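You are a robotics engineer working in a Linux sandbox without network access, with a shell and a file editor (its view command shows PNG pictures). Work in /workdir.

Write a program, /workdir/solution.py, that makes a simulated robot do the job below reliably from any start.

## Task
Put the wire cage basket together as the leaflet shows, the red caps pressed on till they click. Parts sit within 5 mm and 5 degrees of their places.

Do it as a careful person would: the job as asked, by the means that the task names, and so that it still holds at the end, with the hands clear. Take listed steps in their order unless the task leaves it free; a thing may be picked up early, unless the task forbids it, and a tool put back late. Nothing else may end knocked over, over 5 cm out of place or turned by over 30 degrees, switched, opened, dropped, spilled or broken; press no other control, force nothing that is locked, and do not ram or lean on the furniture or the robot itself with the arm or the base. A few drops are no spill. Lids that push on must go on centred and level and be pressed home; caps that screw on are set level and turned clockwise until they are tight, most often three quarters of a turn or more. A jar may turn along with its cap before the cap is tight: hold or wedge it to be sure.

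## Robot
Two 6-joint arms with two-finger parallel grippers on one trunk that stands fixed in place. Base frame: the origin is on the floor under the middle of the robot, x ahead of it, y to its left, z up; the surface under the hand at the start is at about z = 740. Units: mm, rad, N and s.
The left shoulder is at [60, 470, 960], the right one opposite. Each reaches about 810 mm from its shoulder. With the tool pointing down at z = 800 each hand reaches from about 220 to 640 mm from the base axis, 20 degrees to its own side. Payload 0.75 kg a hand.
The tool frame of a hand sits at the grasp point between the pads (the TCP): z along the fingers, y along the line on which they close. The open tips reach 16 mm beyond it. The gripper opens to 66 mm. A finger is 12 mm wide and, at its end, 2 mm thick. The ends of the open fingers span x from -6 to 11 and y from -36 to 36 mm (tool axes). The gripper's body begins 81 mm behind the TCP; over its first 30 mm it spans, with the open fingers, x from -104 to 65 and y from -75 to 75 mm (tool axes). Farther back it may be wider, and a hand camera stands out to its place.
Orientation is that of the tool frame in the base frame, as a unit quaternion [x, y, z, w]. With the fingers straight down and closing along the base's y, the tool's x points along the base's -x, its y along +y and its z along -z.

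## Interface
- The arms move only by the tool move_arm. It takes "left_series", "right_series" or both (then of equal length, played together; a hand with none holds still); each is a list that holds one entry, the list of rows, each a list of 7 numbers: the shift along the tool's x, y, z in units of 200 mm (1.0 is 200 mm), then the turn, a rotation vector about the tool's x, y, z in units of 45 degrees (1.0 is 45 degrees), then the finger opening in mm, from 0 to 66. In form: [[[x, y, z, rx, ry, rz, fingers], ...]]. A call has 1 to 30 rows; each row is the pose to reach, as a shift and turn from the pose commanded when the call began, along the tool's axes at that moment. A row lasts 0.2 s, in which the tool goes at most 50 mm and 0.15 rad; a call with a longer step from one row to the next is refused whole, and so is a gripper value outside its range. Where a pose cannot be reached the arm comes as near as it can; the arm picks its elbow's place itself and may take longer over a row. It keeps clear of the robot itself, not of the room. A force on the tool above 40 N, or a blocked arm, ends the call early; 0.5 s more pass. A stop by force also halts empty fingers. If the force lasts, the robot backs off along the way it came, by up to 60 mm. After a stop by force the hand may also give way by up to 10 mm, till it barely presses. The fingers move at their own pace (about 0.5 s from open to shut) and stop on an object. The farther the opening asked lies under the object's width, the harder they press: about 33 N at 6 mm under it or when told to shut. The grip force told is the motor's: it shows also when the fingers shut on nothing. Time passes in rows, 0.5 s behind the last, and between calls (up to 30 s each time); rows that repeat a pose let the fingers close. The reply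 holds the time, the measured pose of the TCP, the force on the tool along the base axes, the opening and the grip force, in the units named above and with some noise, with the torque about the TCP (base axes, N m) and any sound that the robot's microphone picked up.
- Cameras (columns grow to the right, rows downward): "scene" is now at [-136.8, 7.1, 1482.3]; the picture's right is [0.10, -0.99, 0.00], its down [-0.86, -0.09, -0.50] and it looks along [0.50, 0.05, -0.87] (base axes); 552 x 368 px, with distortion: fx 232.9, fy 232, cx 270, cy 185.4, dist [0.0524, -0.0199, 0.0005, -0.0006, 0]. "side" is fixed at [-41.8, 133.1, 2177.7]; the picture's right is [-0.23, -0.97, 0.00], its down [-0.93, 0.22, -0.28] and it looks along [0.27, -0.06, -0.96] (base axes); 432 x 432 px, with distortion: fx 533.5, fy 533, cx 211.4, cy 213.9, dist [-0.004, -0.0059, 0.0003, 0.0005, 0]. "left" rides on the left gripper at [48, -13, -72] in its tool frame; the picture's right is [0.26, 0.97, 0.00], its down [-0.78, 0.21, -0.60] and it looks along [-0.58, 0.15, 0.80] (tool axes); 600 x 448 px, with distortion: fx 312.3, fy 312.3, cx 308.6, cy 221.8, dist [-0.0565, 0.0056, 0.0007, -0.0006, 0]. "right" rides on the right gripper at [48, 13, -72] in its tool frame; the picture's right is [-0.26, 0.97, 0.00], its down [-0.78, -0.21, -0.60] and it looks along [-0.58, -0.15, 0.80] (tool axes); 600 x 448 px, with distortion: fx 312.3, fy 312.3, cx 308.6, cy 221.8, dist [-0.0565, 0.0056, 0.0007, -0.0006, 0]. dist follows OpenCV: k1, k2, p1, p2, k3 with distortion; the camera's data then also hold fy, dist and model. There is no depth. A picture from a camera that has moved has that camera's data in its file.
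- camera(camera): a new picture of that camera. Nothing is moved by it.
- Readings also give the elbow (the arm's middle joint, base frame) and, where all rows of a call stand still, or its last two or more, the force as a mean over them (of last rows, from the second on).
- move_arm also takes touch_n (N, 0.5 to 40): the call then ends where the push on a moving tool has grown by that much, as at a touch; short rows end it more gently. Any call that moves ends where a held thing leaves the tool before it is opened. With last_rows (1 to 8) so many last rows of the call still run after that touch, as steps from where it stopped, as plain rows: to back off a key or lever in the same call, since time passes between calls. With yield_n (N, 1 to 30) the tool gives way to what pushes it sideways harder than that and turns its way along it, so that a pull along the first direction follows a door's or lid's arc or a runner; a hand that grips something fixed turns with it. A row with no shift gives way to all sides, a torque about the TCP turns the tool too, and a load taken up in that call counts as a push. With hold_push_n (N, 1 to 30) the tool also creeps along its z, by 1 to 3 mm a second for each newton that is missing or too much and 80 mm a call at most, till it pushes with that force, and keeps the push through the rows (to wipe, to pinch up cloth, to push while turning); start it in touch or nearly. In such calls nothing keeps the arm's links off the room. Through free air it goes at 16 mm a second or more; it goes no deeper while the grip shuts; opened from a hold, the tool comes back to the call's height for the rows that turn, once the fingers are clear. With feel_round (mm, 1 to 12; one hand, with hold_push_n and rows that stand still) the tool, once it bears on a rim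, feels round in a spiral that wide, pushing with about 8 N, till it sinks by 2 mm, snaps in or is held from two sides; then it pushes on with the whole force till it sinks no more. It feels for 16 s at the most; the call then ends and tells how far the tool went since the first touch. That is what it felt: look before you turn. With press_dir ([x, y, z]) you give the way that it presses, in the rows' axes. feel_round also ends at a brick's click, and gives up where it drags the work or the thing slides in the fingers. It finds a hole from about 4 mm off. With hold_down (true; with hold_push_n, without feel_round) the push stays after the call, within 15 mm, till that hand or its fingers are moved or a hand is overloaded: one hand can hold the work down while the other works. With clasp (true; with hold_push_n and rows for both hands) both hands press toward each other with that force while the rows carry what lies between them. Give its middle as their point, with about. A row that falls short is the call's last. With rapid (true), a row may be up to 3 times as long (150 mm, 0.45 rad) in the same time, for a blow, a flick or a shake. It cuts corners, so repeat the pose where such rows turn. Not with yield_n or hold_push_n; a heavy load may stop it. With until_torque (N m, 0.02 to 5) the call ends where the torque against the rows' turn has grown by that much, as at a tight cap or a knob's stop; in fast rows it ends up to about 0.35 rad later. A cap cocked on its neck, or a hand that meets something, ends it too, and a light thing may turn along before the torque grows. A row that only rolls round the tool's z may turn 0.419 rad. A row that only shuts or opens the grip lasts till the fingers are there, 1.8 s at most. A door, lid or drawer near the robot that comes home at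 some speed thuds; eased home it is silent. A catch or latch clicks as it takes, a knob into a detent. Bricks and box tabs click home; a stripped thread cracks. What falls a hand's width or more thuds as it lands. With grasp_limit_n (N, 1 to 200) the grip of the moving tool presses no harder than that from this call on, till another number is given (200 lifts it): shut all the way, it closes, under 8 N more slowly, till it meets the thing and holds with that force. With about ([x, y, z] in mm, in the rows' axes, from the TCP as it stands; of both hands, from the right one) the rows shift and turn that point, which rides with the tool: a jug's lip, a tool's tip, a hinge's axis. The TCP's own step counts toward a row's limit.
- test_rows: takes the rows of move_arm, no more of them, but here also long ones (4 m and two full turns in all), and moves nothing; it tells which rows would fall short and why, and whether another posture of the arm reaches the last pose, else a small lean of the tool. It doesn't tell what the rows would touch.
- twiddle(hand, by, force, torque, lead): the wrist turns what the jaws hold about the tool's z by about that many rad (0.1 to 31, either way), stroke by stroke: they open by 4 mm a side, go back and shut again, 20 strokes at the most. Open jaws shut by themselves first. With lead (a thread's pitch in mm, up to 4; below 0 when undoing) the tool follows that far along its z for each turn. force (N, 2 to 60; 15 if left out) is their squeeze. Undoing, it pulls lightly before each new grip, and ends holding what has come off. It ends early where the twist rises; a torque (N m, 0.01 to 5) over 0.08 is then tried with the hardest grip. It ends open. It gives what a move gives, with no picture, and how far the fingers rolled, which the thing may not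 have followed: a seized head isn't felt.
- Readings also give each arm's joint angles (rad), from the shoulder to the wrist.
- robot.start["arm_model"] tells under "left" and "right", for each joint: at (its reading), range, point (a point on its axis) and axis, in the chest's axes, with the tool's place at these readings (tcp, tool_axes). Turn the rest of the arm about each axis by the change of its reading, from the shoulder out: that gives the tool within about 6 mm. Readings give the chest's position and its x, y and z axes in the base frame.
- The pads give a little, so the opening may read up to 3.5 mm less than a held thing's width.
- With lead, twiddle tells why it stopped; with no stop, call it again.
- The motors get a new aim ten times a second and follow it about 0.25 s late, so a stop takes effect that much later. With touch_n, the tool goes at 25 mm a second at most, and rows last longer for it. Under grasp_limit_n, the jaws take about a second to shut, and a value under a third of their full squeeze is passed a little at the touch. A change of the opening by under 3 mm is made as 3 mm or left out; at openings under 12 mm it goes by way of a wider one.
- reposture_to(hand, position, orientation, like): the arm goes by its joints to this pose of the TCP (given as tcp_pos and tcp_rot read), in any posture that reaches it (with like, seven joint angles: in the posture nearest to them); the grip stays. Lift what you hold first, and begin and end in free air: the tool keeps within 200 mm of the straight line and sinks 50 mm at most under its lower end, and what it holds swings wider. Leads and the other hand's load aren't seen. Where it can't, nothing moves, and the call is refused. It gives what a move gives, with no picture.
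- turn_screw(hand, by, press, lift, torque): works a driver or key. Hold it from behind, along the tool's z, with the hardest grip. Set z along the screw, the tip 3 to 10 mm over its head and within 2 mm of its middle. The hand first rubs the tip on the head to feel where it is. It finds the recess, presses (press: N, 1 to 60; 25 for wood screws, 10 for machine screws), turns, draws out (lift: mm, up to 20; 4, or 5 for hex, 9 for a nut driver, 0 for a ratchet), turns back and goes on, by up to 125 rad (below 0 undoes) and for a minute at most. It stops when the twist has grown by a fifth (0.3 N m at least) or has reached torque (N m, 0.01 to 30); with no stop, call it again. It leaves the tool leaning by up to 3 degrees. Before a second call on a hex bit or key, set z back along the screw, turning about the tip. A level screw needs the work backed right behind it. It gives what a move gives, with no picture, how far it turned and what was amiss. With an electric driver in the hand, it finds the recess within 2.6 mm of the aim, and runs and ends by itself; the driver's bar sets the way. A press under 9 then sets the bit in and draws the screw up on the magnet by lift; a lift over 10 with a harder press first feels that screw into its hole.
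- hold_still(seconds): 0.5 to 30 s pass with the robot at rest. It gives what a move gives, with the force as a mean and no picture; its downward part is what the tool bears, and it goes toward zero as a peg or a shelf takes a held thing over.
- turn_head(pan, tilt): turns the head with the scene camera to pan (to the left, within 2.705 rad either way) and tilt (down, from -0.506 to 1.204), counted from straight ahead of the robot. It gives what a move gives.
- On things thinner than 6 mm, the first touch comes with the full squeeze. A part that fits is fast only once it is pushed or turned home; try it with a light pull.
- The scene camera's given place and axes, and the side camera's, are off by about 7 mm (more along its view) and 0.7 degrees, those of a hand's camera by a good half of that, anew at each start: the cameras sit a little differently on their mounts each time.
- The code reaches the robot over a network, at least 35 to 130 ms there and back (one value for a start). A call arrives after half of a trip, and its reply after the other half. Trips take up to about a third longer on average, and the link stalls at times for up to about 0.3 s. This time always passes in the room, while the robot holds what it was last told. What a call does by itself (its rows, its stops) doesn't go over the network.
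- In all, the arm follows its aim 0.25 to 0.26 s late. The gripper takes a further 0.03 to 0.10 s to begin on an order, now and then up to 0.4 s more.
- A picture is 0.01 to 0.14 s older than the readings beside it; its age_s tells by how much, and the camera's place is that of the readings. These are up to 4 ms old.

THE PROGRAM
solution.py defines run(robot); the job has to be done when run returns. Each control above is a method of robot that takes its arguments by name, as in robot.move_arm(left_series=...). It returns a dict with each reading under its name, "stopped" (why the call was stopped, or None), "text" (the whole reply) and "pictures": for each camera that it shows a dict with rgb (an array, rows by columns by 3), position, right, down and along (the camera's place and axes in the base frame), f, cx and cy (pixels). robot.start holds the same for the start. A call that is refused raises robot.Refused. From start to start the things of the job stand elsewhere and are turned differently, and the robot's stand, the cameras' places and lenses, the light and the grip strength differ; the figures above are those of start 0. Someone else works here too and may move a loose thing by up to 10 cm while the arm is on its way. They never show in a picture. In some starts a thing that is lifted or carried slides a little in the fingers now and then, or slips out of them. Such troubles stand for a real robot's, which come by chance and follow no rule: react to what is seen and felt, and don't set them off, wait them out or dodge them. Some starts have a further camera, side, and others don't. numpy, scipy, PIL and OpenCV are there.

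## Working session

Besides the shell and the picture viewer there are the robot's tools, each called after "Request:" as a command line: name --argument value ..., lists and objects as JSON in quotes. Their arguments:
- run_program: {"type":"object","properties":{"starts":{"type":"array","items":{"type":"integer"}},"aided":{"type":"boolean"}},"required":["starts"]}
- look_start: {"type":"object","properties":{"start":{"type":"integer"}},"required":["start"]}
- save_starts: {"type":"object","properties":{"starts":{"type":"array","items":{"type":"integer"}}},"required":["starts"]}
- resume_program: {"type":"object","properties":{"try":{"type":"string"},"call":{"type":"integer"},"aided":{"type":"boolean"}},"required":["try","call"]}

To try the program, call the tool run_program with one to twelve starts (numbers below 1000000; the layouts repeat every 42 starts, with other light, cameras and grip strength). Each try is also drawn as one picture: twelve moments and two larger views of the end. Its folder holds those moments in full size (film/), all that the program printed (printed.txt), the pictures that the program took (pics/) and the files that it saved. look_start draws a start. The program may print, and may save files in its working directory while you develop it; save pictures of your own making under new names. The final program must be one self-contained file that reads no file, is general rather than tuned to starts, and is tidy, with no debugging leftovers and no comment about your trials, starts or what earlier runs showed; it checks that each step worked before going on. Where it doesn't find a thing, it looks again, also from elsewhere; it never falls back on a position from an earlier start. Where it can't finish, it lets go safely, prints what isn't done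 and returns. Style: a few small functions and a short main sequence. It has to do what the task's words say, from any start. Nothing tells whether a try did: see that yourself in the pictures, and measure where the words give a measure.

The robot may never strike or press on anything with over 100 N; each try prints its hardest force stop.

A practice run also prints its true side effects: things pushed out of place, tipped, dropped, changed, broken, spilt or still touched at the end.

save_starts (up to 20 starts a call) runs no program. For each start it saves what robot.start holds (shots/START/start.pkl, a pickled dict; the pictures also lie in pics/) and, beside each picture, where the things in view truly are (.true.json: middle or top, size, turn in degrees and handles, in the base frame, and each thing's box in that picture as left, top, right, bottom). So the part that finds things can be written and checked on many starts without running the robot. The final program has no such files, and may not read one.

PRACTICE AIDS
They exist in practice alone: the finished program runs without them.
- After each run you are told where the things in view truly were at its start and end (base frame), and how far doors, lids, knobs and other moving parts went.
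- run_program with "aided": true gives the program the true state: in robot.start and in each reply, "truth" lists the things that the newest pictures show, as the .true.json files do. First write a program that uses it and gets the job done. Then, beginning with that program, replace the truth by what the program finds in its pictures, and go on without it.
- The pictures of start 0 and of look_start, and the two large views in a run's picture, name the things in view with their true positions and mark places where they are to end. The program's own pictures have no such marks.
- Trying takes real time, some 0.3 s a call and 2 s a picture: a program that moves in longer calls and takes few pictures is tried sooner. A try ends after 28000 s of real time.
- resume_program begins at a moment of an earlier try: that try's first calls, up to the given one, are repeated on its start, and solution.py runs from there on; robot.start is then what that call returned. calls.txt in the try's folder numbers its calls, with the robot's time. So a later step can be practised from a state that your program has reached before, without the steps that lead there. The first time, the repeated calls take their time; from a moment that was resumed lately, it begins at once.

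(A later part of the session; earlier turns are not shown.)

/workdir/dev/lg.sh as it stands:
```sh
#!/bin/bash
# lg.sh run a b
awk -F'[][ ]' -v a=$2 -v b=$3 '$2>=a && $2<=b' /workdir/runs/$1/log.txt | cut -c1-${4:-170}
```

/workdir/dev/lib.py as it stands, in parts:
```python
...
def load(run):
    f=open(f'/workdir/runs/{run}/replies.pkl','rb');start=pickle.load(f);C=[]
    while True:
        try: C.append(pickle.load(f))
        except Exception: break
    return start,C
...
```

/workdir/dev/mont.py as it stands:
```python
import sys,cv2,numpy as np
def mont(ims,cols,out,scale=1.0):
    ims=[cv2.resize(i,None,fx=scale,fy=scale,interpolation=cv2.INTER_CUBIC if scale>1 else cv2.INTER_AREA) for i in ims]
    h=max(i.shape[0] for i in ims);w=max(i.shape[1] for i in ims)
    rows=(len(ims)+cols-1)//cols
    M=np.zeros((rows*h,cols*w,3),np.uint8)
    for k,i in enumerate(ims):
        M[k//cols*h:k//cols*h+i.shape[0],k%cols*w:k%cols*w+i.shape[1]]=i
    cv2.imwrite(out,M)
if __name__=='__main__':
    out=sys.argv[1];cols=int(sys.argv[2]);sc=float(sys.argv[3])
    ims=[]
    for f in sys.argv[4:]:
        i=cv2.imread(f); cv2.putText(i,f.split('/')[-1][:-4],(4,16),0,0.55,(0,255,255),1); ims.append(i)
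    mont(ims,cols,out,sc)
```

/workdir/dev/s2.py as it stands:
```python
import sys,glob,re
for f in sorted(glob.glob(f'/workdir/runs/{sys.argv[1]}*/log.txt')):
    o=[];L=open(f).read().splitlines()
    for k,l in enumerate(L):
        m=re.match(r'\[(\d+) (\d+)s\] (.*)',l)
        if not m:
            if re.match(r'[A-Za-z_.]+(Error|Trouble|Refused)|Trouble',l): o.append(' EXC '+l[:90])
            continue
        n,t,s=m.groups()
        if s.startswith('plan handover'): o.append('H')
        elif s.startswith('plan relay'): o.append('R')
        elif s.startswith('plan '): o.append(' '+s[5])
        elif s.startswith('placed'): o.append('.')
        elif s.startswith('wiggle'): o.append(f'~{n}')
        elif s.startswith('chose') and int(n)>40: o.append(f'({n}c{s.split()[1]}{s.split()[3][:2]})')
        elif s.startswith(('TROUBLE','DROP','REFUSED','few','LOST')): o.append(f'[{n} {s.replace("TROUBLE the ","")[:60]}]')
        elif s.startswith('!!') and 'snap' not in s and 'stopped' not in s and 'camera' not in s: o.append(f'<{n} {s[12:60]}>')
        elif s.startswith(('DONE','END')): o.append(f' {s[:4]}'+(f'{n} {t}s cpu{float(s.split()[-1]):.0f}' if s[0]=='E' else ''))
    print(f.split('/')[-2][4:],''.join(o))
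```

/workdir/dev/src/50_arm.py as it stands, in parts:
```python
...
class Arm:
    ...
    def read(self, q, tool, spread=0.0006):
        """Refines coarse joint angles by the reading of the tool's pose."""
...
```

Request:
run_program --starts '[2,14,0,7,22,17,26,33,39,38]' --aided true

```text
start 2: the program ran to its end; ended at 1049 s after 608 calls; force stops 0; side effects: none; picture: runs/017_start2/film.png
truly, at the start (base frame, mm): basket deck middle [508.0, -69.0, 774.0], turned 167.0 degrees; corner post middle [561.0, -254.0, 825.0], turned -85.0 degrees; corner post middle [568.0, -326.0, 825.0], turned -85.0 degrees; corner post middle [482.0, -261.0, 825.0], turned -85.0 degrees; corner post middle [488.0, -333.0, 825.0], turned -85.0 degrees; long wire panel middle [648.0, 296.0, 813.0], turned -96.0 degrees; long wire panel middle [583.0, 303.0, 813.0], turned -96.0 degrees; short wire panel middle [519.0, 310.0, 813.0], turned -96.0 degrees; short wire panel middle [454.0, 317.0, 813.0], turned -96.0 degrees; low wire divider middle [389.0, 324.0, 800.0], turned -96.0 degrees; post cap middle [382.0, -341.0, 749.0], turned -62.0 degrees; post cap middle [650.0, -321.0, 749.0], turned -173.0 degrees; post cap middle [496.0, -439.0, 749.0], turned -154.0 degrees; post cap middle [746.0, -360.0, 749.0], turned 66.0 degrees; panel rack middle [518.0, 310.0, 765.0], turned -96.0 degrees
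truly, at the end (base frame, mm): basket deck middle [483.0, -82.0, 774.0], turned 163.0 degrees; corner post middle [335.0, -129.0, 827.0], turned -16.0 degrees; corner post middle [631.0, -35.0, 827.0], turned -107.0 degrees; corner post middle [386.0, 40.0, 827.0], turned -17.0 degrees; corner post middle [580.0, -203.0, 827.0], turned -108.0 degrees; long wire panel middle [457.0, -165.0, 833.0], turned -17.0 degrees; long wire panel middle [508.0, 2.0, 833.0], turned -17.0 degrees; short wire panel middle [360.0, -45.0, 833.0], turned 73.0 degrees; short wire panel middle [606.0, -120.0, 833.0], turned 73.0 degrees; low wire divider middle [484.0, -82.0, 820.0], turned -107.0 degrees; post cap middle [631.0, -35.0, 906.0], turned 13.0 degrees; post cap middle [335.0, -129.0, 906.0], turned 3.0 degrees; post cap middle [386.0, 40.0, 906.0], turned 147.0 degrees; post cap middle [580.0, -203.0, 906.0], turned 141.0 degrees
truly, parts that move: light switch rocker turns from -7 (shut) to 7 (open) degrees: 7 at the start, 7 to 7 on the way, 7 at the end

start 14: the program ran to its end; ended at 1130 s after 668 calls; force stops 0; side effects: none; picture: runs/017_start14/film.png
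truly, at the start (base frame, mm): basket deck middle [589.0, 55.0, 774.0], turned -87.0 degrees; corner post middle [610.0, -202.0, 825.0], turned -85.0 degrees; corner post middle [616.0, -274.0, 825.0], turned -85.0 degrees; corner post middle [530.0, -209.0, 825.0], turned -85.0 degrees; corner post middle [536.0, -281.0, 825.0], turned -85.0 degrees; long wire panel middle [692.0, 365.0, 813.0], turned -91.0 degrees; long wire panel middle [627.0, 367.0, 813.0], turned -91.0 degrees; short wire panel middle [562.0, 368.0, 813.0], turned -91.0 degrees; short wire panel middle [497.0, 370.0, 813.0], turned -91.0 degrees; low wire divider middle [431.0, 371.0, 800.0], turned -91.0 degrees; post cap middle [691.0, -177.0, 749.0], turned 162.0 degrees; post cap middle [419.0, -319.0, 749.0], turned -25.0 degrees; post cap middle [542.0, -422.0, 749.0], turned 51.0 degrees; post cap middle [421.0, -104.0, 749.0], turned -94.0 degrees; panel rack middle [561.0, 368.0, 765.0], turned -91.0 degrees
truly, at the end (base frame, mm): basket deck middle [589.0, 55.0, 774.0], turned -87.0 degrees; corner post middle [508.0, -78.0, 827.0], turned -87.0 degrees; corner post middle [494.0, 178.0, 827.0], turned 92.0 degrees; corner post middle [670.0, 188.0, 827.0], turned 92.0 degrees; corner post middle [683.0, -68.0, 827.0], turned -178.0 degrees; long wire panel middle [501.0, 51.0, 833.0], turned -87.0 degrees; long wire panel middle [676.0, 60.0, 833.0], turned -87.0 degrees; short wire panel middle [581.0, 183.0, 833.0], turned 3.0 degrees; short wire panel middle [595.0, -73.0, 833.0], turned -177.0 degrees; low wire divider middle [589.0, 57.0, 820.0], turned 3.0 degrees; post cap middle [508.0, -78.0, 906.0], turned 178.0 degrees; post cap middle [494.0, 178.0, 906.0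], turned -42.0 degrees; post cap middle [683.0, -68.0, 906.0], turned 40.0 degrees; post cap middle [670.0, 188.0, 906.0], turned -44.0 degrees

start 0: the program ran to its end; ended at 1058 s after 601 calls; force stops 0; side effects: none; picture: runs/017_start0/film.png
truly, at the start (base frame, mm): basket deck middle [438.0, 8.0, 774.0], turned -90.0 degrees; corner post middle [518.0, -288.0, 825.0], turned -82.0 degrees; corner post middle [527.0, -359.0, 825.0], turned -82.0 degrees; corner post middle [438.0, -298.0, 825.0], turned -82.0 degrees; corner post middle [448.0, -370.0, 825.0], turned -82.0 degrees; long wire panel middle [561.0, 325.0, 813.0], turned -90.0 degrees; long wire panel middle [496.0, 325.0, 813.0], turned -90.0 degrees; short wire panel middle [431.0, 326.0, 813.0], turned -90.0 degrees; short wire panel middle [366.0, 326.0, 813.0], turned -90.0 degrees; low wire divider middle [301.0, 326.0, 800.0], turned -90.0 degrees; post cap middle [446.0, -193.0, 749.0], turned 41.0 degrees; post cap middle [278.0, -258.0, 749.0], turned 125.0 degrees; post cap middle [277.0, -46.0, 749.0], turned -138.0 degrees; post cap middle [372.0, -446.0, 749.0], turned 6.0 degrees; panel rack middle [430.0, 326.0, 765.0], turned -90.0 degrees; post stand middle [483.0, -329.0, 755.0], turned -82.0 degrees
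truly, at the end (base frame, mm): basket deck middle [438.0, 8.0, 774.0], turned -90.0 degrees; corner post middle [349.0, -119.0, 827.0], turned -91.0 degrees; corner post middle [527.0, 135.0, 827.0], turned -91.0 degrees; corner post middle [351.0, 137.0, 827.0], turned -90.0 degrees; corner post middle [525.0, -121.0, 827.0], turned -90.0 degrees; long wire panel middle [350.0, 9.0, 833.0], turned -91.0 degrees; long wire panel middle [527.0, 6.0, 833.0], turned -91.0 degrees; short wire panel middle [436.0, -120.0, 833.0], turned 180.0 degrees; short wire panel middle [440.0, 136.0, 833.0], turned 180.0 degrees; low wire divider middle [436.0, 6.0, 820.0], turned 180.0 degrees; post cap middle [525.0, -121.0, 906.0], turned -62.0 degrees; post cap middle [349.0, -119.0, 906.0], turned 126.0 degrees; post cap middle [351.0, 137.0, 906.0], turned -91.0 degrees; post cap middle [527.0, 135.0, 906.0], turned 173.0 degrees; light switch rocker middle [786.0, 300.0, 1243.0], turned to 7.0 degrees (shut -7.0, open 7.0)
truly, parts that move: light switch rocker turns from -7 (shut) to 7 (open) degrees: 7 at the start, 7 to 7 on the way, 7 at the end

start 7: the program ran to its end; ended at 1023 s after 598 calls; force stops 0; side effects: none; picture: runs/017_start7/film.png
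truly, at the start (base frame, mm): basket deck middle [473.0, 75.0, 774.0], turned -90.0 degrees; corner post middle [591.0, -152.0, 825.0], turned -88.0 degrees; corner post middle [593.0, -224.0, 825.0], turned -88.0 degrees; corner post middle [511.0, -154.0, 825.0], turned -88.0 degrees; corner post middle [513.0, -226.0, 825.0], turned -88.0 degrees; long wire panel middle [582.0, 378.0, 813.0], turned -94.0 degrees; long wire panel middle [517.0, 383.0, 813.0], turned -94.0 degrees; short wire panel middle [452.0, 388.0, 813.0], turned -94.0 degrees; short wire panel middle [387.0, 392.0, 813.0], turned -94.0 degrees; low wire divider middle [322.0, 397.0, 800.0], turned -94.0 degrees; post cap middle [359.0, -143.0, 749.0], turned -150.0 degrees; post cap middle [662.0, -308.0, 749.0], turned 10.0 degrees; post cap middle [568.0, -303.0, 749.0], turned -67.0 degrees; post cap middle [319.0, -22.0, 749.0], turned 41.0 degrees; post stand middle [552.0, -189.0, 755.0], turned -88.0 degrees; panel rack middle [451.0, 388.0, 765.0], turned -94.0 degrees
truly, at the end (base frame, mm): basket deck middle [473.0, 75.0, 774.0], turned -90.0 degrees; corner post middle [384.0, 202.0, 827.0], turned -90.0 degrees; corner post middle [561.0, -53.0, 827.0], turned -179.0 degrees; corner post middle [385.0, -54.0, 827.0], turned -89.0 degrees; corner post middle [560.0, 203.0, 827.0], turned -90.0 degrees; long wire panel middle [384.0, 74.0, 833.0], turned -90.0 degrees; long wire panel middle [560.0, 75.0, 833.0], turned -90.0 degrees; short wire panel middle [472.0, 203.0, 833.0], turned -180.0 degrees; short wire panel middle [473.0, -54.0, 833.0], turned -180.0 degrees; low wire divider middle [473.0, 76.0, 820.0], turned -180.0 degrees; post cap middle [384.0, 202.0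, 906.0], turned 139.0 degrees; post cap middle [385.0, -54.0, 906.0], turned 69.0 degrees; post cap middle [561.0, -53.0, 906.0], turned -48.0 degrees; post cap middle [560.0, 203.0, 906.0], turned 74.0 degrees; light switch rocker middle [835.0, 400.0, 1243.0], turned to 7.0 degrees (shut -7.0, open 7.0)
truly, parts that move: light switch rocker turns from -7 (shut) to 7 (open) degrees: 7 at the start, 7 to 7 on the way, 7 at the end

start 22: the program ran to its end; ended at 1023 s after 588 calls; force stops 0; side effects: none; picture: runs/017_start22/film.png
truly, at the start (base frame, mm): basket deck middle [522.0, 142.0, 774.0], turned -95.0 degrees; corner post middle [660.0, -192.0, 825.0], turned -120.0 degrees; corner post middle [625.0, -255.0, 825.0], turned -120.0 degrees; corner post middle [591.0, -153.0, 825.0], turned -120.0 degrees; corner post middle [555.0, -215.0, 825.0], turned -120.0 degrees; long wire panel middle [637.0, 477.0, 813.0], turned -85.0 degrees; long wire panel middle [572.0, 471.0, 813.0], turned -85.0 degrees; short wire panel middle [507.0, 466.0, 813.0], turned -85.0 degrees; short wire panel middle [443.0, 460.0, 813.0], turned -85.0 degrees; low wire divider middle [378.0, 455.0, 800.0], turned -85.0 degrees; post cap middle [375.0, -103.0, 749.0], turned -12.0 degrees; post cap middle [358.0, 36.0, 749.0], turned -13.0 degrees; post cap middle [448.0, -80.0, 749.0], turned 71.0 degrees; post cap middle [414.0, -173.0, 749.0], turned 12.0 degrees; panel rack middle [507.0, 466.0, 765.0], turned -85.0 degrees; leaflet middle [784.0, 180.0, 873.0], turned -89.0 degrees
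truly, at the end (base frame, mm): basket deck middle [522.0, 142.0, 774.0], turned -95.0 degrees; corner post middle [445.0, 277.0, 827.0], turned -95.0 degrees; corner post middle [620.0, 263.0, 827.0], turned -5.0 degrees; corner post middle [424.0, 22.0, 827.0], turned -95.0 degrees; corner post middle [599.0, 7.0, 827.0], turned -4.0 degrees; long wire panel middle [609.0, 134.0, 833.0], turned -95.0 degrees; long wire panel middle [435.0, 149.0, 833.0], turned 85.0 degrees; short wire panel middle [511.0, 14.0, 833.0], turned -5.0 degrees; short wire panel middle [533.0, 270.0, 833.0], turned -4.0 degrees; low wire divider middle [523.0, 141.0, 820.0], turned 175.0 degrees; post cap middle [445.0, 277.0, 906.0], turned -89.0 degrees; post cap middle [620.0, 263.0, 906.0], turned -45.0 degrees; post cap middle [599.0, 7.0, 906.0], turned 100.0 degrees; post cap middle [424.0, 22.0, 906.0], turned 20.0 degrees; light switch rocker middle [885.0, 450.0, 1243.0], turned to 7.0 degrees (shut -7.0, open 7.0)
truly, parts that move: light switch rocker turns from -7 (shut) to 7 (open) degrees: 7 at the start, 7 to 7 on the way, 7 at the end

start 17: the program ran to its end; ended at 1071 s after 602 calls; force stops 0; side effects: none; picture: runs/017_start17/film.png
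truly, at the start (base frame, mm): basket deck middle [521.0, 122.0, 774.0], turned -89.0 degrees; corner post middle [688.0, -152.0, 825.0], turned -83.0 degrees; corner post middle [697.0, -224.0, 825.0], turned -83.0 degrees; corner post middle [609.0, -162.0, 825.0], turned -83.0 degrees; corner post middle [618.0, -234.0, 825.0], turned -83.0 degrees; long wire panel middle [645.0, 466.0, 813.0], turned -84.0 degrees; long wire panel middle [581.0, 459.0, 813.0], turned -84.0 degrees; short wire panel middle [516.0, 452.0, 813.0], turned -84.0 degrees; short wire panel middle [451.0, 445.0, 813.0], turned -84.0 degrees; low wire divider middle [387.0, 438.0, 800.0], turned -84.0 degrees; post cap middle [365.0, 146.0, 749.0], turned -28.0 degrees; post cap middle [406.0, -169.0, 749.0], turned 11.0 degrees; post cap middle [366.0, 49.0, 749.0], turned -146.0 degrees; post cap middle [481.0, -174.0, 749.0], turned -38.0 degrees; panel rack middle [515.0, 452.0, 765.0], turned -84.0 degrees; post stand middle [653.0, -193.0, 755.0], turned -83.0 degrees
truly, at the end (base frame, mm): basket deck middle [521.0, 122.0, 774.0], turned -89.0 degrees; corner post middle [429.0, 247.0, 827.0], turned 1.0 degrees; corner post middle [435.0, -9.0, 827.0], turned -89.0 degrees; corner post middle [612.0, -4.0, 827.0], turned -89.0 degrees; corner post middle [605.0, 252.0, 827.0], turned 90.0 degrees; long wire panel middle [609.0, 123.0, 833.0], turned -88.0 degrees; long wire panel middle [432.0, 119.0, 833.0], turned 91.0 degrees; short wire panel middle [517.0, 250.0, 833.0], turned -178.0 degrees; short wire panel middle [523.0, -7.0, 833.0], turned 2.0 degrees; low wire divider middle [520.0, 121.0, 820.0], turned -179.0 degrees; post cap middle [429.0, 247.0, 906.0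], turned 23.0 degrees; post cap middle [612.0, -4.0, 906.0], turned -55.0 degrees; post cap middle [605.0, 252.0, 906.0], turned 169.0 degrees; post cap middle [435.0, -9.0, 906.0], turned -168.0 degrees; light switch rocker middle [885.0, 450.0, 1243.0], turned to 7.0 degrees (shut -7.0, open 7.0)
truly, parts that move: light switch rocker turns from -7 (shut) to 7 (open) degrees: 7 at the start, 7 to 7 on the way, 7 at the end

start 26: the program ran to its end; ended at 1073 s after 620 calls; force stops 0; side effects: none; picture: runs/017_start26/film.png
truly, at the start (base frame, mm): basket deck middle [554.0, -16.0, 774.0], turned -87.0 degrees; corner post middle [595.0, -326.0, 825.0], turned -94.0 degrees; corner post middle [590.0, -398.0, 825.0], turned -94.0 degrees; corner post middle [515.0, -320.0, 825.0], turned -94.0 degrees; corner post middle [510.0, -392.0, 825.0], turned -94.0 degrees; long wire panel middle [636.0, 284.0, 813.0], turned -96.0 degrees; long wire panel middle [572.0, 291.0, 813.0], turned -96.0 degrees; short wire panel middle [507.0, 299.0, 813.0], turned -96.0 degrees; short wire panel middle [442.0, 306.0, 813.0], turned -96.0 degrees; low wire divider middle [378.0, 314.0, 800.0], turned -96.0 degrees; post cap middle [373.0, -302.0, 749.0], turned 90.0 degrees; post cap middle [757.0, -357.0, 749.0], turned 151.0 degrees; post cap middle [555.0, -224.0, 749.0], turned 9.0 degrees; post cap middle [382.0, -94.0, 749.0], turned 88.0 degrees; panel rack middle [506.0, 299.0, 765.0], turned -96.0 degrees
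truly, at the end (base frame, mm): basket deck middle [554.0, -16.0, 774.0], turned -87.0 degrees; corner post middle [460.0, 107.0, 827.0], turned -88.0 degrees; corner post middle [635.0, 116.0, 827.0], turned 3.0 degrees; corner post middle [473.0, -149.0, 827.0], turned -87.0 degrees; corner post middle [649.0, -139.0, 827.0], turned -177.0 degrees; long wire panel middle [467.0, -22.0, 833.0], turned -87.0 degrees; long wire panel middle [642.0, -11.0, 833.0], turned -87.0 degrees; short wire panel middle [547.0, 112.0, 833.0], turned 3.0 degrees; short wire panel middle [560.0, -144.0, 833.0], turned -177.0 degrees; low wire divider middle [554.0, -18.0, 820.0], turned 3.0 degrees; post cap middle [460.0, 107.0, 906.0], turned 36.0 degrees; post cap middle [473.0, -149.0, 906.0], turned -129.0 degrees; post cap middle [649.0, -139.0, 906.0], turned -46.0 degrees; post cap middle [635.0, 116.0, 906.0], turned 57.0 degrees
truly, parts that move: light switch rocker turns from -7 (shut) to 7 (open) degrees: 7 at the start, 7 to 7 on the way, 7 at the end

start 33: the program ran to its end; ended at 1125 s after 471 calls; force stops 0; side effects: cage front on the floor; picture: runs/017_start33/film.png
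truly, at the start (base frame, mm): basket deck middle [493.0, -105.0, 774.0], turned -91.0 degrees; corner post middle [568.0, -361.0, 825.0], turned -83.0 degrees; corner post middle [576.0, -432.0, 825.0], turned -83.0 degrees; corner post middle [488.0, -370.0, 825.0], turned -83.0 degrees; corner post middle [497.0, -442.0, 825.0], turned -83.0 degrees; long wire panel middle [599.0, 242.0, 813.0], turned -86.0 degrees; long wire panel middle [534.0, 237.0, 813.0], turned -86.0 degrees; short wire panel middle [469.0, 232.0, 813.0], turned -86.0 degrees; short wire panel middle [404.0, 228.0, 813.0], turned -86.0 degrees; low wire divider middle [339.0, 223.0, 800.0], turned -86.0 degrees; post cap middle [330.0, -39.0, 749.0], turned -102.0 degrees; post cap middle [331.0, -261.0, 749.0], turned 60.0 degrees; post cap middle [719.0, -341.0, 749.0], turned 9.0 degrees; post cap middle [365.0, -407.0, 749.0], turned -142.0 degrees; panel rack middle [468.0, 232.0, 765.0], turned -86.0 degrees; post stand middle [532.0, -401.0, 755.0], turned -83.0 degrees
truly, at the end (base frame, mm): basket deck middle [493.0, -105.0, 774.0], turned -91.0 degrees; corner post middle [404.0, -232.0, 827.0], turned -90.0 degrees; corner post middle [580.0, -233.0, 827.0], turned 179.0 degrees; corner post middle [407.0, 24.0, 827.0], turned -91.0 degrees; corner post middle [583.0, 22.0, 827.0], turned -1.0 degrees; long wire panel middle [599.0, 241.0, 813.0], turned -86.0 degrees; long wire panel middle [46.0, -387.0, 3.0], turned 122.0 degrees; short wire panel middle [492.0, -233.0, 833.0], turned 180.0 degrees; short wire panel middle [496.0, 24.0, 833.0], turned -1.0 degrees; low wire divider middle [494.0, -104.0, 820.0], turned 180.0 degrees; post cap middle [330.0, -39.0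, 749.0], turned -102.0 degrees; post cap middle [331.0, -261.0, 749.0], turned 60.0 degrees; post cap middle [719.0, -341.0, 749.0], turned 9.0 degrees; post cap middle [365.0, -407.0, 749.0], turned -142.0 degrees; light switch rocker middle [835.0, 250.0, 1243.0], turned to 7.0 degrees (shut -7.0, open 7.0)
truly, parts that move: light switch rocker turns from -7 (shut) to 7 (open) degrees: 7 at the start, 7 to 7 on the way, 7 at the end
Stopped, since the long panel is not where it should be. Not in place: 2 x long panel, 4 x cap

start 39: the program ran to its end; ended at 1086 s after 580 calls; force stops 0; side effects: none; picture: runs/017_start39/film.png
truly, at the start (base frame, mm): basket deck middle [444.0, -80.0, 774.0], turned -3.0 degrees; corner post middle [553.0, -311.0, 825.0], turned -87.0 degrees; corner post middle [557.0, -383.0, 825.0], turned -87.0 degrees; corner post middle [473.0, -316.0, 825.0], turned -87.0 degrees; corner post middle [477.0, -387.0, 825.0], turned -87.0 degrees; long wire panel middle [587.0, 226.0, 813.0], turned -87.0 degrees; long wire panel middle [522.0, 223.0, 813.0], turned -87.0 degrees; short wire panel middle [457.0, 219.0, 813.0], turned -87.0 degrees; short wire panel middle [392.0, 216.0, 813.0], turned -87.0 degrees; low wire divider middle [327.0, 213.0, 800.0], turned -87.0 degrees; post cap middle [340.0, -275.0, 749.0], turned -108.0 degrees; post cap middle [404.0, -335.0, 749.0], turned -37.0 degrees; post cap middle [667.0, -383.0, 749.0], turned 142.0 degrees; post cap middle [439.0, -462.0, 749.0], turned -10.0 degrees; panel rack middle [456.0, 219.0, 765.0], turned -87.0 degrees; leaflet middle [734.0, -44.0, 873.0], turned -94.0 degrees
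truly, at the end (base frame, mm): basket deck middle [444.0, -80.0, 774.0], turned -3.0 degrees; corner post middle [311.0, -161.0, 827.0], turned -3.0 degrees; corner post middle [577.0, 0.0, 827.0], turned 176.0 degrees; corner post middle [321.0, 15.0, 827.0], turned -4.0 degrees; corner post middle [567.0, -176.0, 827.0], turned -93.0 degrees; long wire panel middle [437.0, -168.0, 833.0], turned 177.0 degrees; long wire panel middle [449.0, 7.0, 833.0], turned -3.0 degrees; short wire panel middle [316.0, -74.0, 833.0], turned -93.0 degrees; short wire panel middle [572.0, -87.0, 833.0], turned 87.0 degrees; low wire divider middle [443.0, -80.0, 820.0], turned 87.0 degrees; post cap middle [311.0, -161.0, 906.0], turned 12.0 degrees; post cap middle [567.0, -176.0, 906.0], turned -163.0 degrees; post cap middle [577.0, 0.0, 906.0], turned 90.0 degrees; post cap middle [321.0, 15.0, 906.0], turned -17.0 degrees; light switch rocker middle [836.0, 300.0, 1243.0], turned to 7.0 degrees (shut -7.0, open 7.0)
truly, parts that move: light switch rocker turns from -7 (shut) to 7 (open) degrees: 7 at the start, 7 to 7 on the way, 7 at the end

start 38: the program ran to its end; ended at 133 s after 65 calls; force stops 0; side effects: none; picture: runs/017_start38/film.png
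truly, at the start (base frame, mm): basket deck middle [496.0, -17.0, 774.0], turned -90.0 degrees; corner post middle [590.0, -214.0, 825.0], turned -84.0 degrees; corner post middle [597.0, -286.0, 825.0], turned -84.0 degrees; corner post middle [510.0, -222.0, 825.0], turned -84.0 degrees; corner post middle [517.0, -293.0, 825.0], turned -84.0 degrees; long wire panel middle [565.0, 318.0, 813.0], turned -89.0 degrees; long wire panel middle [500.0, 317.0, 813.0], turned -89.0 degrees; short wire panel middle [434.0, 316.0, 813.0], turned -89.0 degrees; short wire panel middle [369.0, 316.0, 813.0], turned -89.0 degrees; low wire divider middle [304.0, 315.0, 800.0], turned -89.0 degrees; post cap middle [427.0, -381.0, 749.0], turned -36.0 degrees; post cap middle [323.0, -57.0, 749.0], turned -123.0 degrees; post cap middle [408.0, -231.0, 749.0], turned -145.0 degrees; post cap middle [760.0, -290.0, 749.0], turned 33.0 degrees; panel rack middle [434.0, 316.0, 765.0], turned -89.0 degrees; post stand middle [554.0, -254.0, 755.0], turned -84.0 degrees
truly, at the end (base frame, mm): basket deck middle [496.0, -17.0, 774.0], turned -90.0 degrees; corner post middle [589.0, -214.0, 825.0], turned -85.0 degrees; corner post middle [596.0, -286.0, 825.0], turned -84.0 degrees; corner post middle [510.0, -222.0, 825.0], turned -85.0 degrees; corner post middle [490.0, -469.0, 754.0], turned 144.0 degrees; long wire panel middle [565.0, 318.0, 813.0], turned -89.0 degrees; long wire panel middle [500.0, 317.0, 813.0], turned -89.0 degrees; short wire panel middle [434.0, 316.0, 813.0], turned -89.0 degrees; short wire panel middle [369.0, 316.0, 813.0], turned -89.0 degrees; low wire divider middle [304.0, 315.0, 800.0], turned -89.0 degrees; post cap middle [427.0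, -381.0, 749.0], turned -36.0 degrees; post cap middle [323.0, -57.0, 749.0], turned -123.0 degrees; post cap middle [408.0, -231.0, 749.0], turned -145.0 degrees; post cap middle [760.0, -290.0, 749.0], turned 33.0 degrees; light switch rocker middle [835.0, 300.0, 1243.0], turned to 7.0 degrees (shut -7.0, open 7.0)
truly, parts that move: light switch rocker turns from -7 (shut) to 7 (open) degrees: 7 at the start, 7 to 7 on the way, 7 at the end
om.lost);raise KeyError('lost')
                            ^^^^^^^^^^^^^^^^^^^^^^
KeyError: 'lost'
```

```bash
cd /workdir/dev; python3 s2.py 017
```

```text
start0  pH. p. p. p. d. s. sH. l. l. c. cR c. c. c. DONE END 601 1058s cpu127
start14  p. pH. p. pH. d. sH. s. l. l. c~486. cR c~560. c. c~637[643 cap did not go in]. DONE END 668 1130s cpu128
start17  p. pH. p. pH. d[216 divider has slid in the fingers]. s(263c5sh)[263 short panel has slid in the fingers]H. s. l. l. c. c~510. c[529 cap is not where it should be] c. c. DONE END 602 1071s cpu138
start2  p. p. p. p. d. sH. s. l. lH. c. c. c. c. DONE END 608 1049s cpu129
start22  pH. pH. pH. p. d. s. s. l. l. c. c. c. c. DONE END 588 1023s cpu134
start26  p. pH. p. p(172c1po). d. sH. s. lH. l. c~488[494 cap did not go in]. c. c. c. DONE END 620 1073s cpu139
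start33  pH. p. p. p. d. s~266. sH. lH(363c13lo)[363 long panel has slid in the fingers]H(369c22lo)[369 long panel has slid in the fingers]<370 ['left hand out of reach, approached as far as t>[370 left arm was stopped: out of reach](377c22lo)[377 long panel is not where it should be]H[382 long panel has slid in the fingers]H(387c17lo)[387 long panel has slid in the fingers]H(392c15lo)[392 long panel has slid in the fingers]H(397c22lo)[397 long panel is not where it should be]H[402 long panel is not where it should be]H(407c5lo)[407 long panel has slid in the fingers]H(412c7lo)[412 long panel is not where it should be]H[417 long panel is not where it should be]H[422 long panel has slid in the fingers]H[429 long panel is not where it should be]H(434c6lo)[434 long panel has slid in the fingers]H[449 left hand missed the long panel]H[454 long panel is not where it should be]H[463 long panel is not where it should be][463 TROUBLE GAVE UP the long panel is not where it should be]<469 ['heard: thud, thud, thud']> END 471 1125s cpu242
start38  p[48 post has slipped out of the right hand][48 DROP post [ 518.  -297.5  794. ] est-true [ 2.1 -4.8 29.5] y]<59 ['heard: thud']> EXC KeyError: 'lost' END 65 133s cpu14
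start39  p. p. p. p. d. sH. s. l. lH(396c16lo)[396 long panel has slid in the fingers]H. c~472. c. c. c. DONE END 580 1086s cpu145
start7  p. pH. p. p. d. sH. s. l. l. c. c. c. c~569[575 cap did not go in]. DONE END 598 1023s cpu134
```

```bash
cd /workdir/dev; export OMP_NUM_THREADS=1; ./lg.sh 017_start33 348 378 150; python3 t3.py 017 | cut -c1-150; ./lg.sh 017_start38 38 60 150; ls ../runs/017_start33/o036* ../runs/017_start38/o00[45]*
```

```text
[348 658s]   look right m12 de0:35/96 ra1:109/66 le3:25/68 sh5:172/72 lo7:278/78(d4) lo8:82/88 po10:71/80 po12:242/70
[351 673s]   look right m4 ra1:57/66 lo7:186/74
[353 675s]   look right m1 ra1:63/61 lo7:181/70
[355 678s] gripped 4.20 est-true [-3.1 -4.3  0.9] yaw -161.0 tilt 31
[363 706s] chose 13 for long panel
[363 706s]   look left m15 de0:53/94 st2:43/97 le3:90/77 di4:70/86 sh5:34/93 sh6:100/86 lo7:39/67(d21) po9:49/51 po10:114/82 po11:79/89
[363 706s] TROUBLE the long panel has slid in the fingers
[365 713s]   look head m2 de0:83/82 ra1:42/91 st2:20/96 le3:45/78 lo7:14/79 po9:18/58 po10:20/46 po11:20/75
[365 713s] plan handover left at 0,109 lean 16 roll 0 tilt -16 [355.   70.  898.5] [0. 0. 1.]
[369 735s] chose 22 for long panel
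[369 735s]   look left m12 de0:36/86 ra1:93/88 le3:31/61 di4:17/26 lo7:77/50(d15) lo8:130/88 po10:37/61 po12:113/64
[369 735s] TROUBLE the long panel has slid in the fingers
[370 744s] !! move_arm ['left hand out of reach, approached as far as the arm can: row 5 (row 5: the arm is stretched; short by 4.0 mm and 0.0 rad)']
[370 744s] TROUBLE the left arm was stopped: out of reach
[373 749s]   look head m1 de0:70/81 ra1:42/92 st2:28/89 le3:40/89 lo7:14/76 po9:14/63 po10:20/49 po11:20/82
[377 770s] chose 22 for long panel
[377 770s]   look left m37 de0:34/79 st2:49/96 le3:82/80 di4:51/87 sh6:112/80 lo7:203/27(d24) po9:87/69 po10:86/84 po11:59/76
[377 770s]   look left m10 de0:35/78 st2:49/96 le3:82/79 di4:50/89 sh6:112/80 po8:84/71 po9:88/84 po10:59/76
[377 770s] TROUBLE the long panel is not where it should be
_start0 long -44,120 roll 60 tilt 0 4.20 352:^24 2/1
start14 long -49,120 roll 36 tilt 28 4.10 380:^6 3/2
start14 long -43,120 roll 72 tilt -4 4.10 426:^12 1/1
start17 short 58,120 roll -36 tilt 28 4.10 261:^26 2/14 | 266:^15 16/1
start17 hando -61,120 roll 60 tilt -6 4.10 281:^2 2/1
start17 long -46,120 roll 36 tilt 10 4.20 362:^5 3/2
_start2 divid -65,94 roll -24 tilt -32 4.10 221:^3 1/1
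_start2 long 46,120 roll 72 tilt -4 4.10 426:^28 29/29
start22 long -44,120 roll -36 tilt 0 4.30 375:^3 1/0
start26 hando 46,120 roll -60 tilt 6 4.10 379:^1 1/1
start26 long -43,120 roll 72 tilt -4 4.10 426:^14 1/1
start33 divid 65,94 roll 12 tilt -35 3.80 200:^72 70/67 | 201:^68 5/1
start33 hando 44,120 roll -60 tilt 0 4.20 359:^101 101/38 | 360:^104 33/31 | 366:^93 91/47 | 367:^89 13/34
_start7 long 44,120 roll 60 tilt 0 4.10 359:^21 1/3
[39 79s]   look right m7 de0:158/87 ra1:32/74 st2:36/60 le3:77/88 di4:15/66 po9:215/90 po10:235/91 po11:151/82 po12:137/94
[41 81s]   look right m2 de0:130/82 st2:39/63 le3:45/90 sh5:13/88 po9:238/93 po10:200/79 po11:93/84 po12:144/80
[44 87s] gripped 27.30 est-true [ 1.2 -4.2 -0.1] yaw -84.0 tilt 0
[48 93s] TROUBLE the post has slipped out of the right hand
[48 93s] DROP post [ 518.  -297.5  794. ] est-true [ 2.1 -4.8 29.5] yaw -84.0 tilt 0
[50 97s]   look head m1 de0:96/78 ra1:35/97 st2:21/75 le3:62/88 di4:13/91 sh5:15/88 sh6:12/92 lo7:14/63 lo8:14/75 po9:14/58 po11:18/60
[51 97s]   look head m0 de0:95/77 ra1:34/97 st2:21/75 le3:62/88 di4:13/91 sh5:15/88 sh6:12/93 lo7:14/62 lo8:14/75 po9:14/57 po11:18/61
[53 103s]   look left m6 de0:164/98 st2:38/95 le3:60/87 po9:32/61 po10:84/78 po11:118/88
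[55 107s]   look left m8 de0:126/95 st2:84/93 le3:30/97 po9:49/82 po10:83/81 po11:176/71
[57 108s]   look left m2 de0:126/95 st2:84/92 le3:28/97 po9:49/82 po10:89/75 po11:176/71
[59 120s] !! move_arm ['heard: thud']
[60 120s]   look right m5 de0:71/83 st2:66/83 le3:31/86 po9:83/78 po10:31/45 po11:99/88
../runs/017_start33/o0363.jpg
../runs/017_start33/o0365.jpg
../runs/017_start33/o0369.jpg
../runs/017_start38/o0041.jpg
../runs/017_start38/o0050.jpg
../runs/017_start38/o0051.jpg
../runs/017_start38/o0053.jpg
../runs/017_start38/o0055.jpg
../runs/017_start38/o0057.jpg
```

```bash
cd /workdir/dev; R=../runs/017_start33; python3 mont.py /tmp/m.png 2 1 $R/o0348.jpg $R/o0363.jpg $R/o0369.jpg $R/o0377.jpg; ./lg.sh 017_start33 330 347 150 | grep plan; python3 - <<'EOF'
exec(open('/workdir/dev/lib.py').read())
for run,ks in (('017_start38',range(43,49)),('016_start14',range(251,257))):
  s,C=load(run)
  for k in ks:
    n,kw,r=C[k];side='right' if '38' in run else 'left'
    print(k+1,n,r.get('time'),r.get(side+'_tcp_pos'),r.get(side+'_grip_width'),r.get('stopped'))
EOF
```

```text
[332 629s] plan long panel 9.67 left at -18,111 lean 24 roll 0 tilt -24 True
[345 648s] plan handover right at 44,120 lean 60 roll -60 tilt 0 [383.9  80.5 846.7] [-0.5  0.   0.9]
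44 move_arm 87.1 [517.6, -295.1, 882.1] 27.3 None
45 move_arm 88.5 [516.5, -295.6, 884.9] 27.3 None
46 move_arm 89.8 [515.4, -295.8, 897.6] 27.3 None
47 move_arm 91.2 [518.1, -295.6, 911.5] 10.8 None
48 move_arm 92.6 [517.6, -295.7, 927.7] 11.2 None
49 move_arm 97.2 [472.5, -469.4, 1343.3] 10.8 None
252 move_arm 438.5 [496.8, 303.1, 878.2] 25.8 None
253 move_arm 439.9 [495.2, 302.9, 878.2] 25.8 None
254 move_arm 441.0 [495.2, 302.6, 878.4] 4.1 None
255 move_arm 442.4 [494.6, 302.7, 882.3] 4.1 None
256 move_arm 444.2 [496.2, 302.1, 896.5] 0.0 stopped in row 4 (left hand): the held thing left the tool; the commanded pose is now the measured oneTraceback (most recent call last):
  File "<stdin>", line 5, in <module>
IndexError: list index out of range
```

View /tmp/m.png

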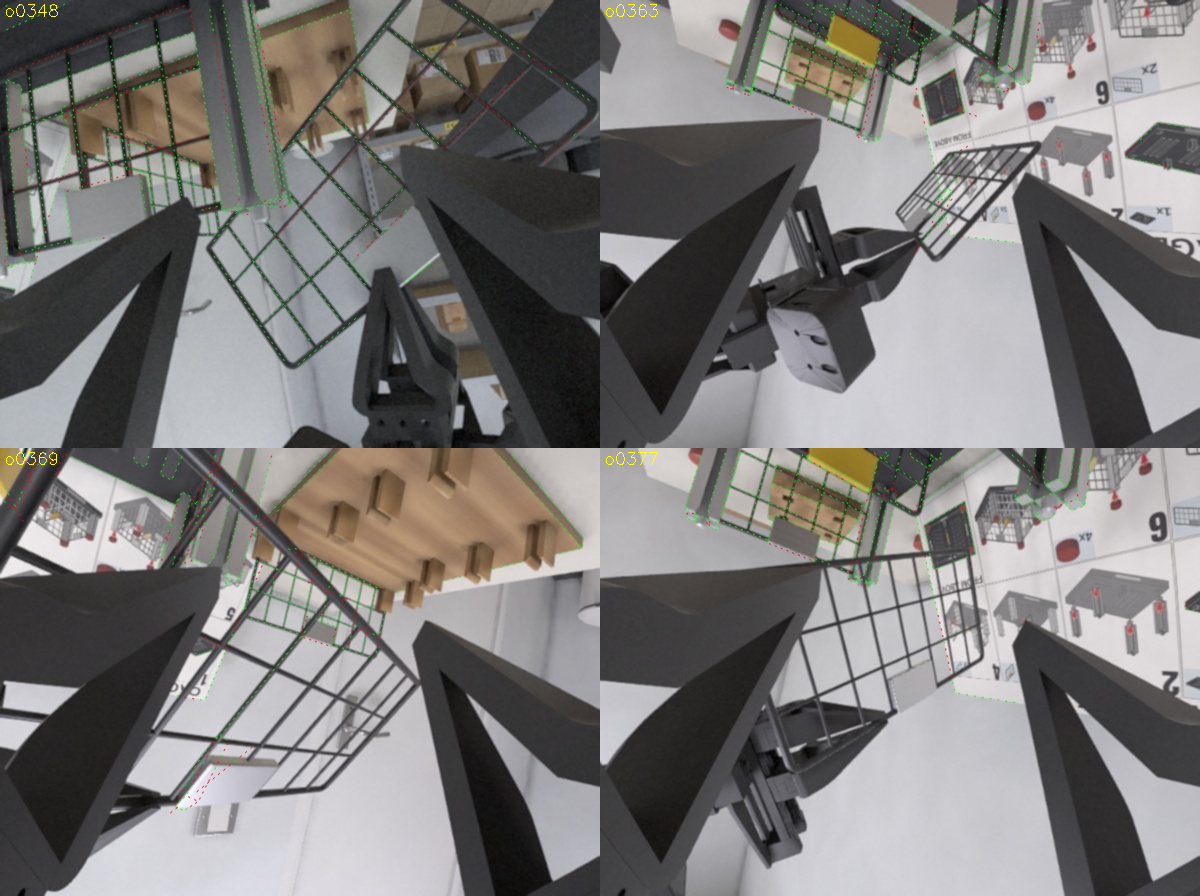

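```bash
cd /workdir/dev; ./lg.sh 017_start26 476 494 130; ./lg.sh 017_start7 558 575 130;  ./lg.sh 017_start14 626 643 130
```

```text
[478 832s]   look right m9 ra1:14/99 le3:52/72 sh6:35/81 lo7:103/84 po9:124/89 ca13:21/87(d3)
[479 832s]   look left m43 de0:40/94 st2:43/61 le3:65/67 di4:90/79 sh5:114/76 lo7:58/70 lo8:20/86 po9:126/84 po10:68/67 po12:128/7
[479 832s]   look left m33 de0:40/94 st2:44/66 le3:64/73 di4:90/80 sh5:116/80 lo7:59/71 lo8:21/86 po9:127/84 po10:68/66 po12:128/8
[482 837s]   look right m16 ra1:14/99 le3:49/75 sh6:33/83 lo7:101/84 po9:123/92 ca13:22/75
[484 838s]   look right m3 ra1:14/99 le3:48/76 sh6:33/84 lo7:99/86 po9:119/90 ca13:18/75
[484 838s] hover [-0.6 -0.7 10.1 -0.1 -0.2  0. ] est-true [-0.6  3.4  0.4] yaw 43.0 tilt 3
[485 840s]   lower [ 1.1  2.1  7.8 -0.1  0.2  0.4] [ 2.1  7.7  5.4  3.9  1.3 -2.9]
[486 841s]   lower [ 1.9  1.8  7.9 -0.3 -0.7  0.6] [ 3.5 24.  -3.1 -4.1 -1.6 -3.3]
[487 842s]   lower [ 1.7  1.8  7.8 -0.3 -0.7  0.5] [  4.9   1.4   7.6 -15.5 -12.9   4.9]
[488 843s]   lower [ 0.9  1.8  7.7 -0.3 -0.5  0.4] [  6.8  -0.7   4.3 -17.  -10.3   0.9]
[488 843s] wiggle [-1.9 -0.6  7.7  0.6  0.1  0. ] est-true [-0.3  3.6  0. ] yaw 43.0 tilt 3
[490 850s]   lower [-0.1  1.   7.7  0.3  0.1 -0.2] [  6.6  -1.8  -5.4  -2.5   1.4 -10.8]
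[491 851s]   lower [ 1.6  1.3  8.1  0.1 -0.3  0.1] [ 6.9 -5.5  3.7 -8.9 -3.   2.8]
[492 852s]   lower [ 1.1  1.2  8.   0.1  0.1 -0. ] [ 7.3 -6.1 -1.  -9.4 -5.1 -0.3]
[493 852s]   look right m8 ra1:14/99 le3:46/76 sh6:36/72 lo7:99/83 po9:115/90 ca13:19/84
[493 852s] entered [-1.9 -0.6  7.9 -1.5 -0.2 -0. ] est-true [-0.6  4.1  0.2] yaw 43.0 tilt 3
[494 855s] TROUBLE the cap did not go in
[559 956s]   look left m19 de0:114/89 st2:30/78 le3:37/90 di4:32/86 sh5:116/80 lo7:111/86 po9:109/69 po12:129/75 ca16:44/67(d4)
[560 956s]   look right m38 de0:95/85 ra1:30/84 di4:127/81 sh5:31/59 sh6:71/80 lo7:97/77 lo8:12/47 po10:97/87 po11:26/41 po12:92/7
[560 956s]   look right m30 de0:95/85 ra1:29/87 di4:127/81 sh5:32/60 sh6:70/83 lo7:97/79 lo8:12/47 po10:96/87 po11:25/44 po12:92/7
[562 962s]   look left m25 de0:111/90 st2:31/83 le3:38/92 di4:30/87 sh5:117/79 lo7:111/86 po9:108/69 po12:109/75 ca16:48/59
[565 964s]   look left m5 de0:115/90 st2:31/82 le3:37/92 di4:29/88 sh5:117/80 lo7:111/86 po9:109/70 po12:105/77 ca16:45/62
[565 964s] hover [-0.4  0.4 11.1  0.   0.3 -0. ] est-true [-1.3  1.6 -0.7] yaw 68.0 tilt 2
[566 966s]   lower [ 1.2 -1.5  7.  -0.5 -0.2 -0.1] [  3.5   4.2   4.6 -10.   -2.8   2.4]
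[567 966s]   lower [ 1.7 -1.3  6.9  0.3 -0.2 -0.4] [ 0.  -1.7  5.3  1.7 -7.3 -1.3]
[568 968s]   lower [ 1.3 -0.9  6.8  0.6  0.1 -0.5] [-2.9 -4.3  4.1 10.1 -4.2  5.1]
[569 968s]   lower [ 2.  -1.2  6.7  0.6  0.  -0.3] [-4.5 -4.2 -0.8 14.4  4.   9.9]
[569 968s] wiggle [ 1.1 -2.   6.7  0.5 -0.3 -0. ] est-true [-0.8  2.1 -1.1] yaw 68.0 tilt 1
[571 976s]   lower [ 1.6 -1.1  7.2  0.1 -0.7 -0.3] [-5.2  3.5 -5.  17.9  3.2  6.1]
[572 976s]   lower [ 1.6 -1.   7.2  0.1 -0.6 -0.3] [ -6.  -13.2   4.3  24.8  -4.2  -1.1]
[573 978s]   lower [ 1.7 -0.7  7.1  0.3 -0.4 -0.2] [ -6.8 -14.1  -0.3  27.   -0.1   2.5]
[574 978s]   look left m7 de0:112/91 st2:28/82 le3:38/91 di4:26/93 sh5:114/77 lo7:111/86 po9:109/70 po12:99/72 ca16:43/69
[574 978s] entered [ 0.2 -1.9  5.4 -0.  -0.5 -0. ] est-true [-0.2  1.1 -2.5] yaw 68.0 tilt 1
[575 980s] TROUBLE the cap did not go in
[628 1064s]   look left m8 de0:108/98 st2:38/99 le3:85/82 di4:22/91 sh5:49/80 lo7:169/87 lo8:94/73 po10:57/71 po11:130/86 po12:66/
[629 1064s]   look right m20 de0:140/73 ra1:39/77 le3:87/90 di4:13/100 sh5:100/69 sh6:13/90 lo7:50/82 lo8:46/68 po9:58/56 po10:176
[631 1069s]   look left m3 de0:103/97 st2:38/99 le3:85/80 di4:23/92 sh5:45/83 lo7:168/87 lo8:95/76 po10:57/77 po11:129/83 po12:64/
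[633 1070s]   look left m2 de0:105/97 st2:38/99 le3:84/81 di4:23/88 sh5:42/80 lo7:169/87 lo8:94/74 po10:57/75 po11:128/82 po12:64/
[633 1070s] hover [ 0.3 -0.2 13.6  0.  -0.2  0. ] est-true [-0.1  1.2 -0.4] yaw -152.0 tilt 1
[634 1071s]   lower [-0.9 -1.9  8.1 -0.3  0.6 -0.2] [-2.8  6.5  4.5 -7.   5.9  2.4]
[635 1072s]   lower [ 2.2 -1.   7.9  0.2 -0.6 -0.5] [-3.1  2.5 -7.8 -2.   1.4  8.6]
[636 1073s]   lower [ 2.  -0.8  7.9 -0.  -0.7 -0.1] [ -3.7  -1.4   2.5  10.2 -10.8  -4.6]
[637 1074s]   lower [ 1.  -1.3  7.7 -0.1 -0.3 -0.3] [ -4.2  -5.8   2.7   4.9 -11.3   0.2]
[637 1074s] wiggle [-0.2 -1.6  7.7 -0.3 -0.2 -0. ] est-true [-0.8  0.8 -0.2] yaw -153.0 tilt 1
[639 1081s]   lower [ 1.1 -0.7  7.8  0.3 -0.4 -0.4] [-5.1 -9.7  2.2  5.7 -9.1  7.1]
[640 1082s]   lower [ 0.6 -1.1  7.8 -0.2 -0.2 -0.1] [ -5.5 -13.3   0.5   3.9  -9.4   7.6]
[641 1083s]   lower [ 1.5 -0.8  7.8 -0.  -0.3 -0. ] [ -5.9 -14.7  -2.1   2.8  -9.3   3.8]
[642 1083s]   look left m45 de0:102/96 st2:38/99 le3:83/84 di4:26/87 sh5:40/84 lo7:172/87 lo8:94/75 po10:57/72 po11:120/75 po12:63
[642 1083s]   look left m12 de0:102/96 st2:37/99 le3:82/85 di4:26/91 sh5:40/86 lo7:172/87 lo8:95/75 po10:57/70 po11:121/82 po12:63
[642 1083s] entered [-1.2 -1.   7.8  0.2  0.3  0. ] est-true [-0.7  0.3 -0.1] yaw -152.0 tilt 1
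[643 1086s] TROUBLE the cap did not go in
```

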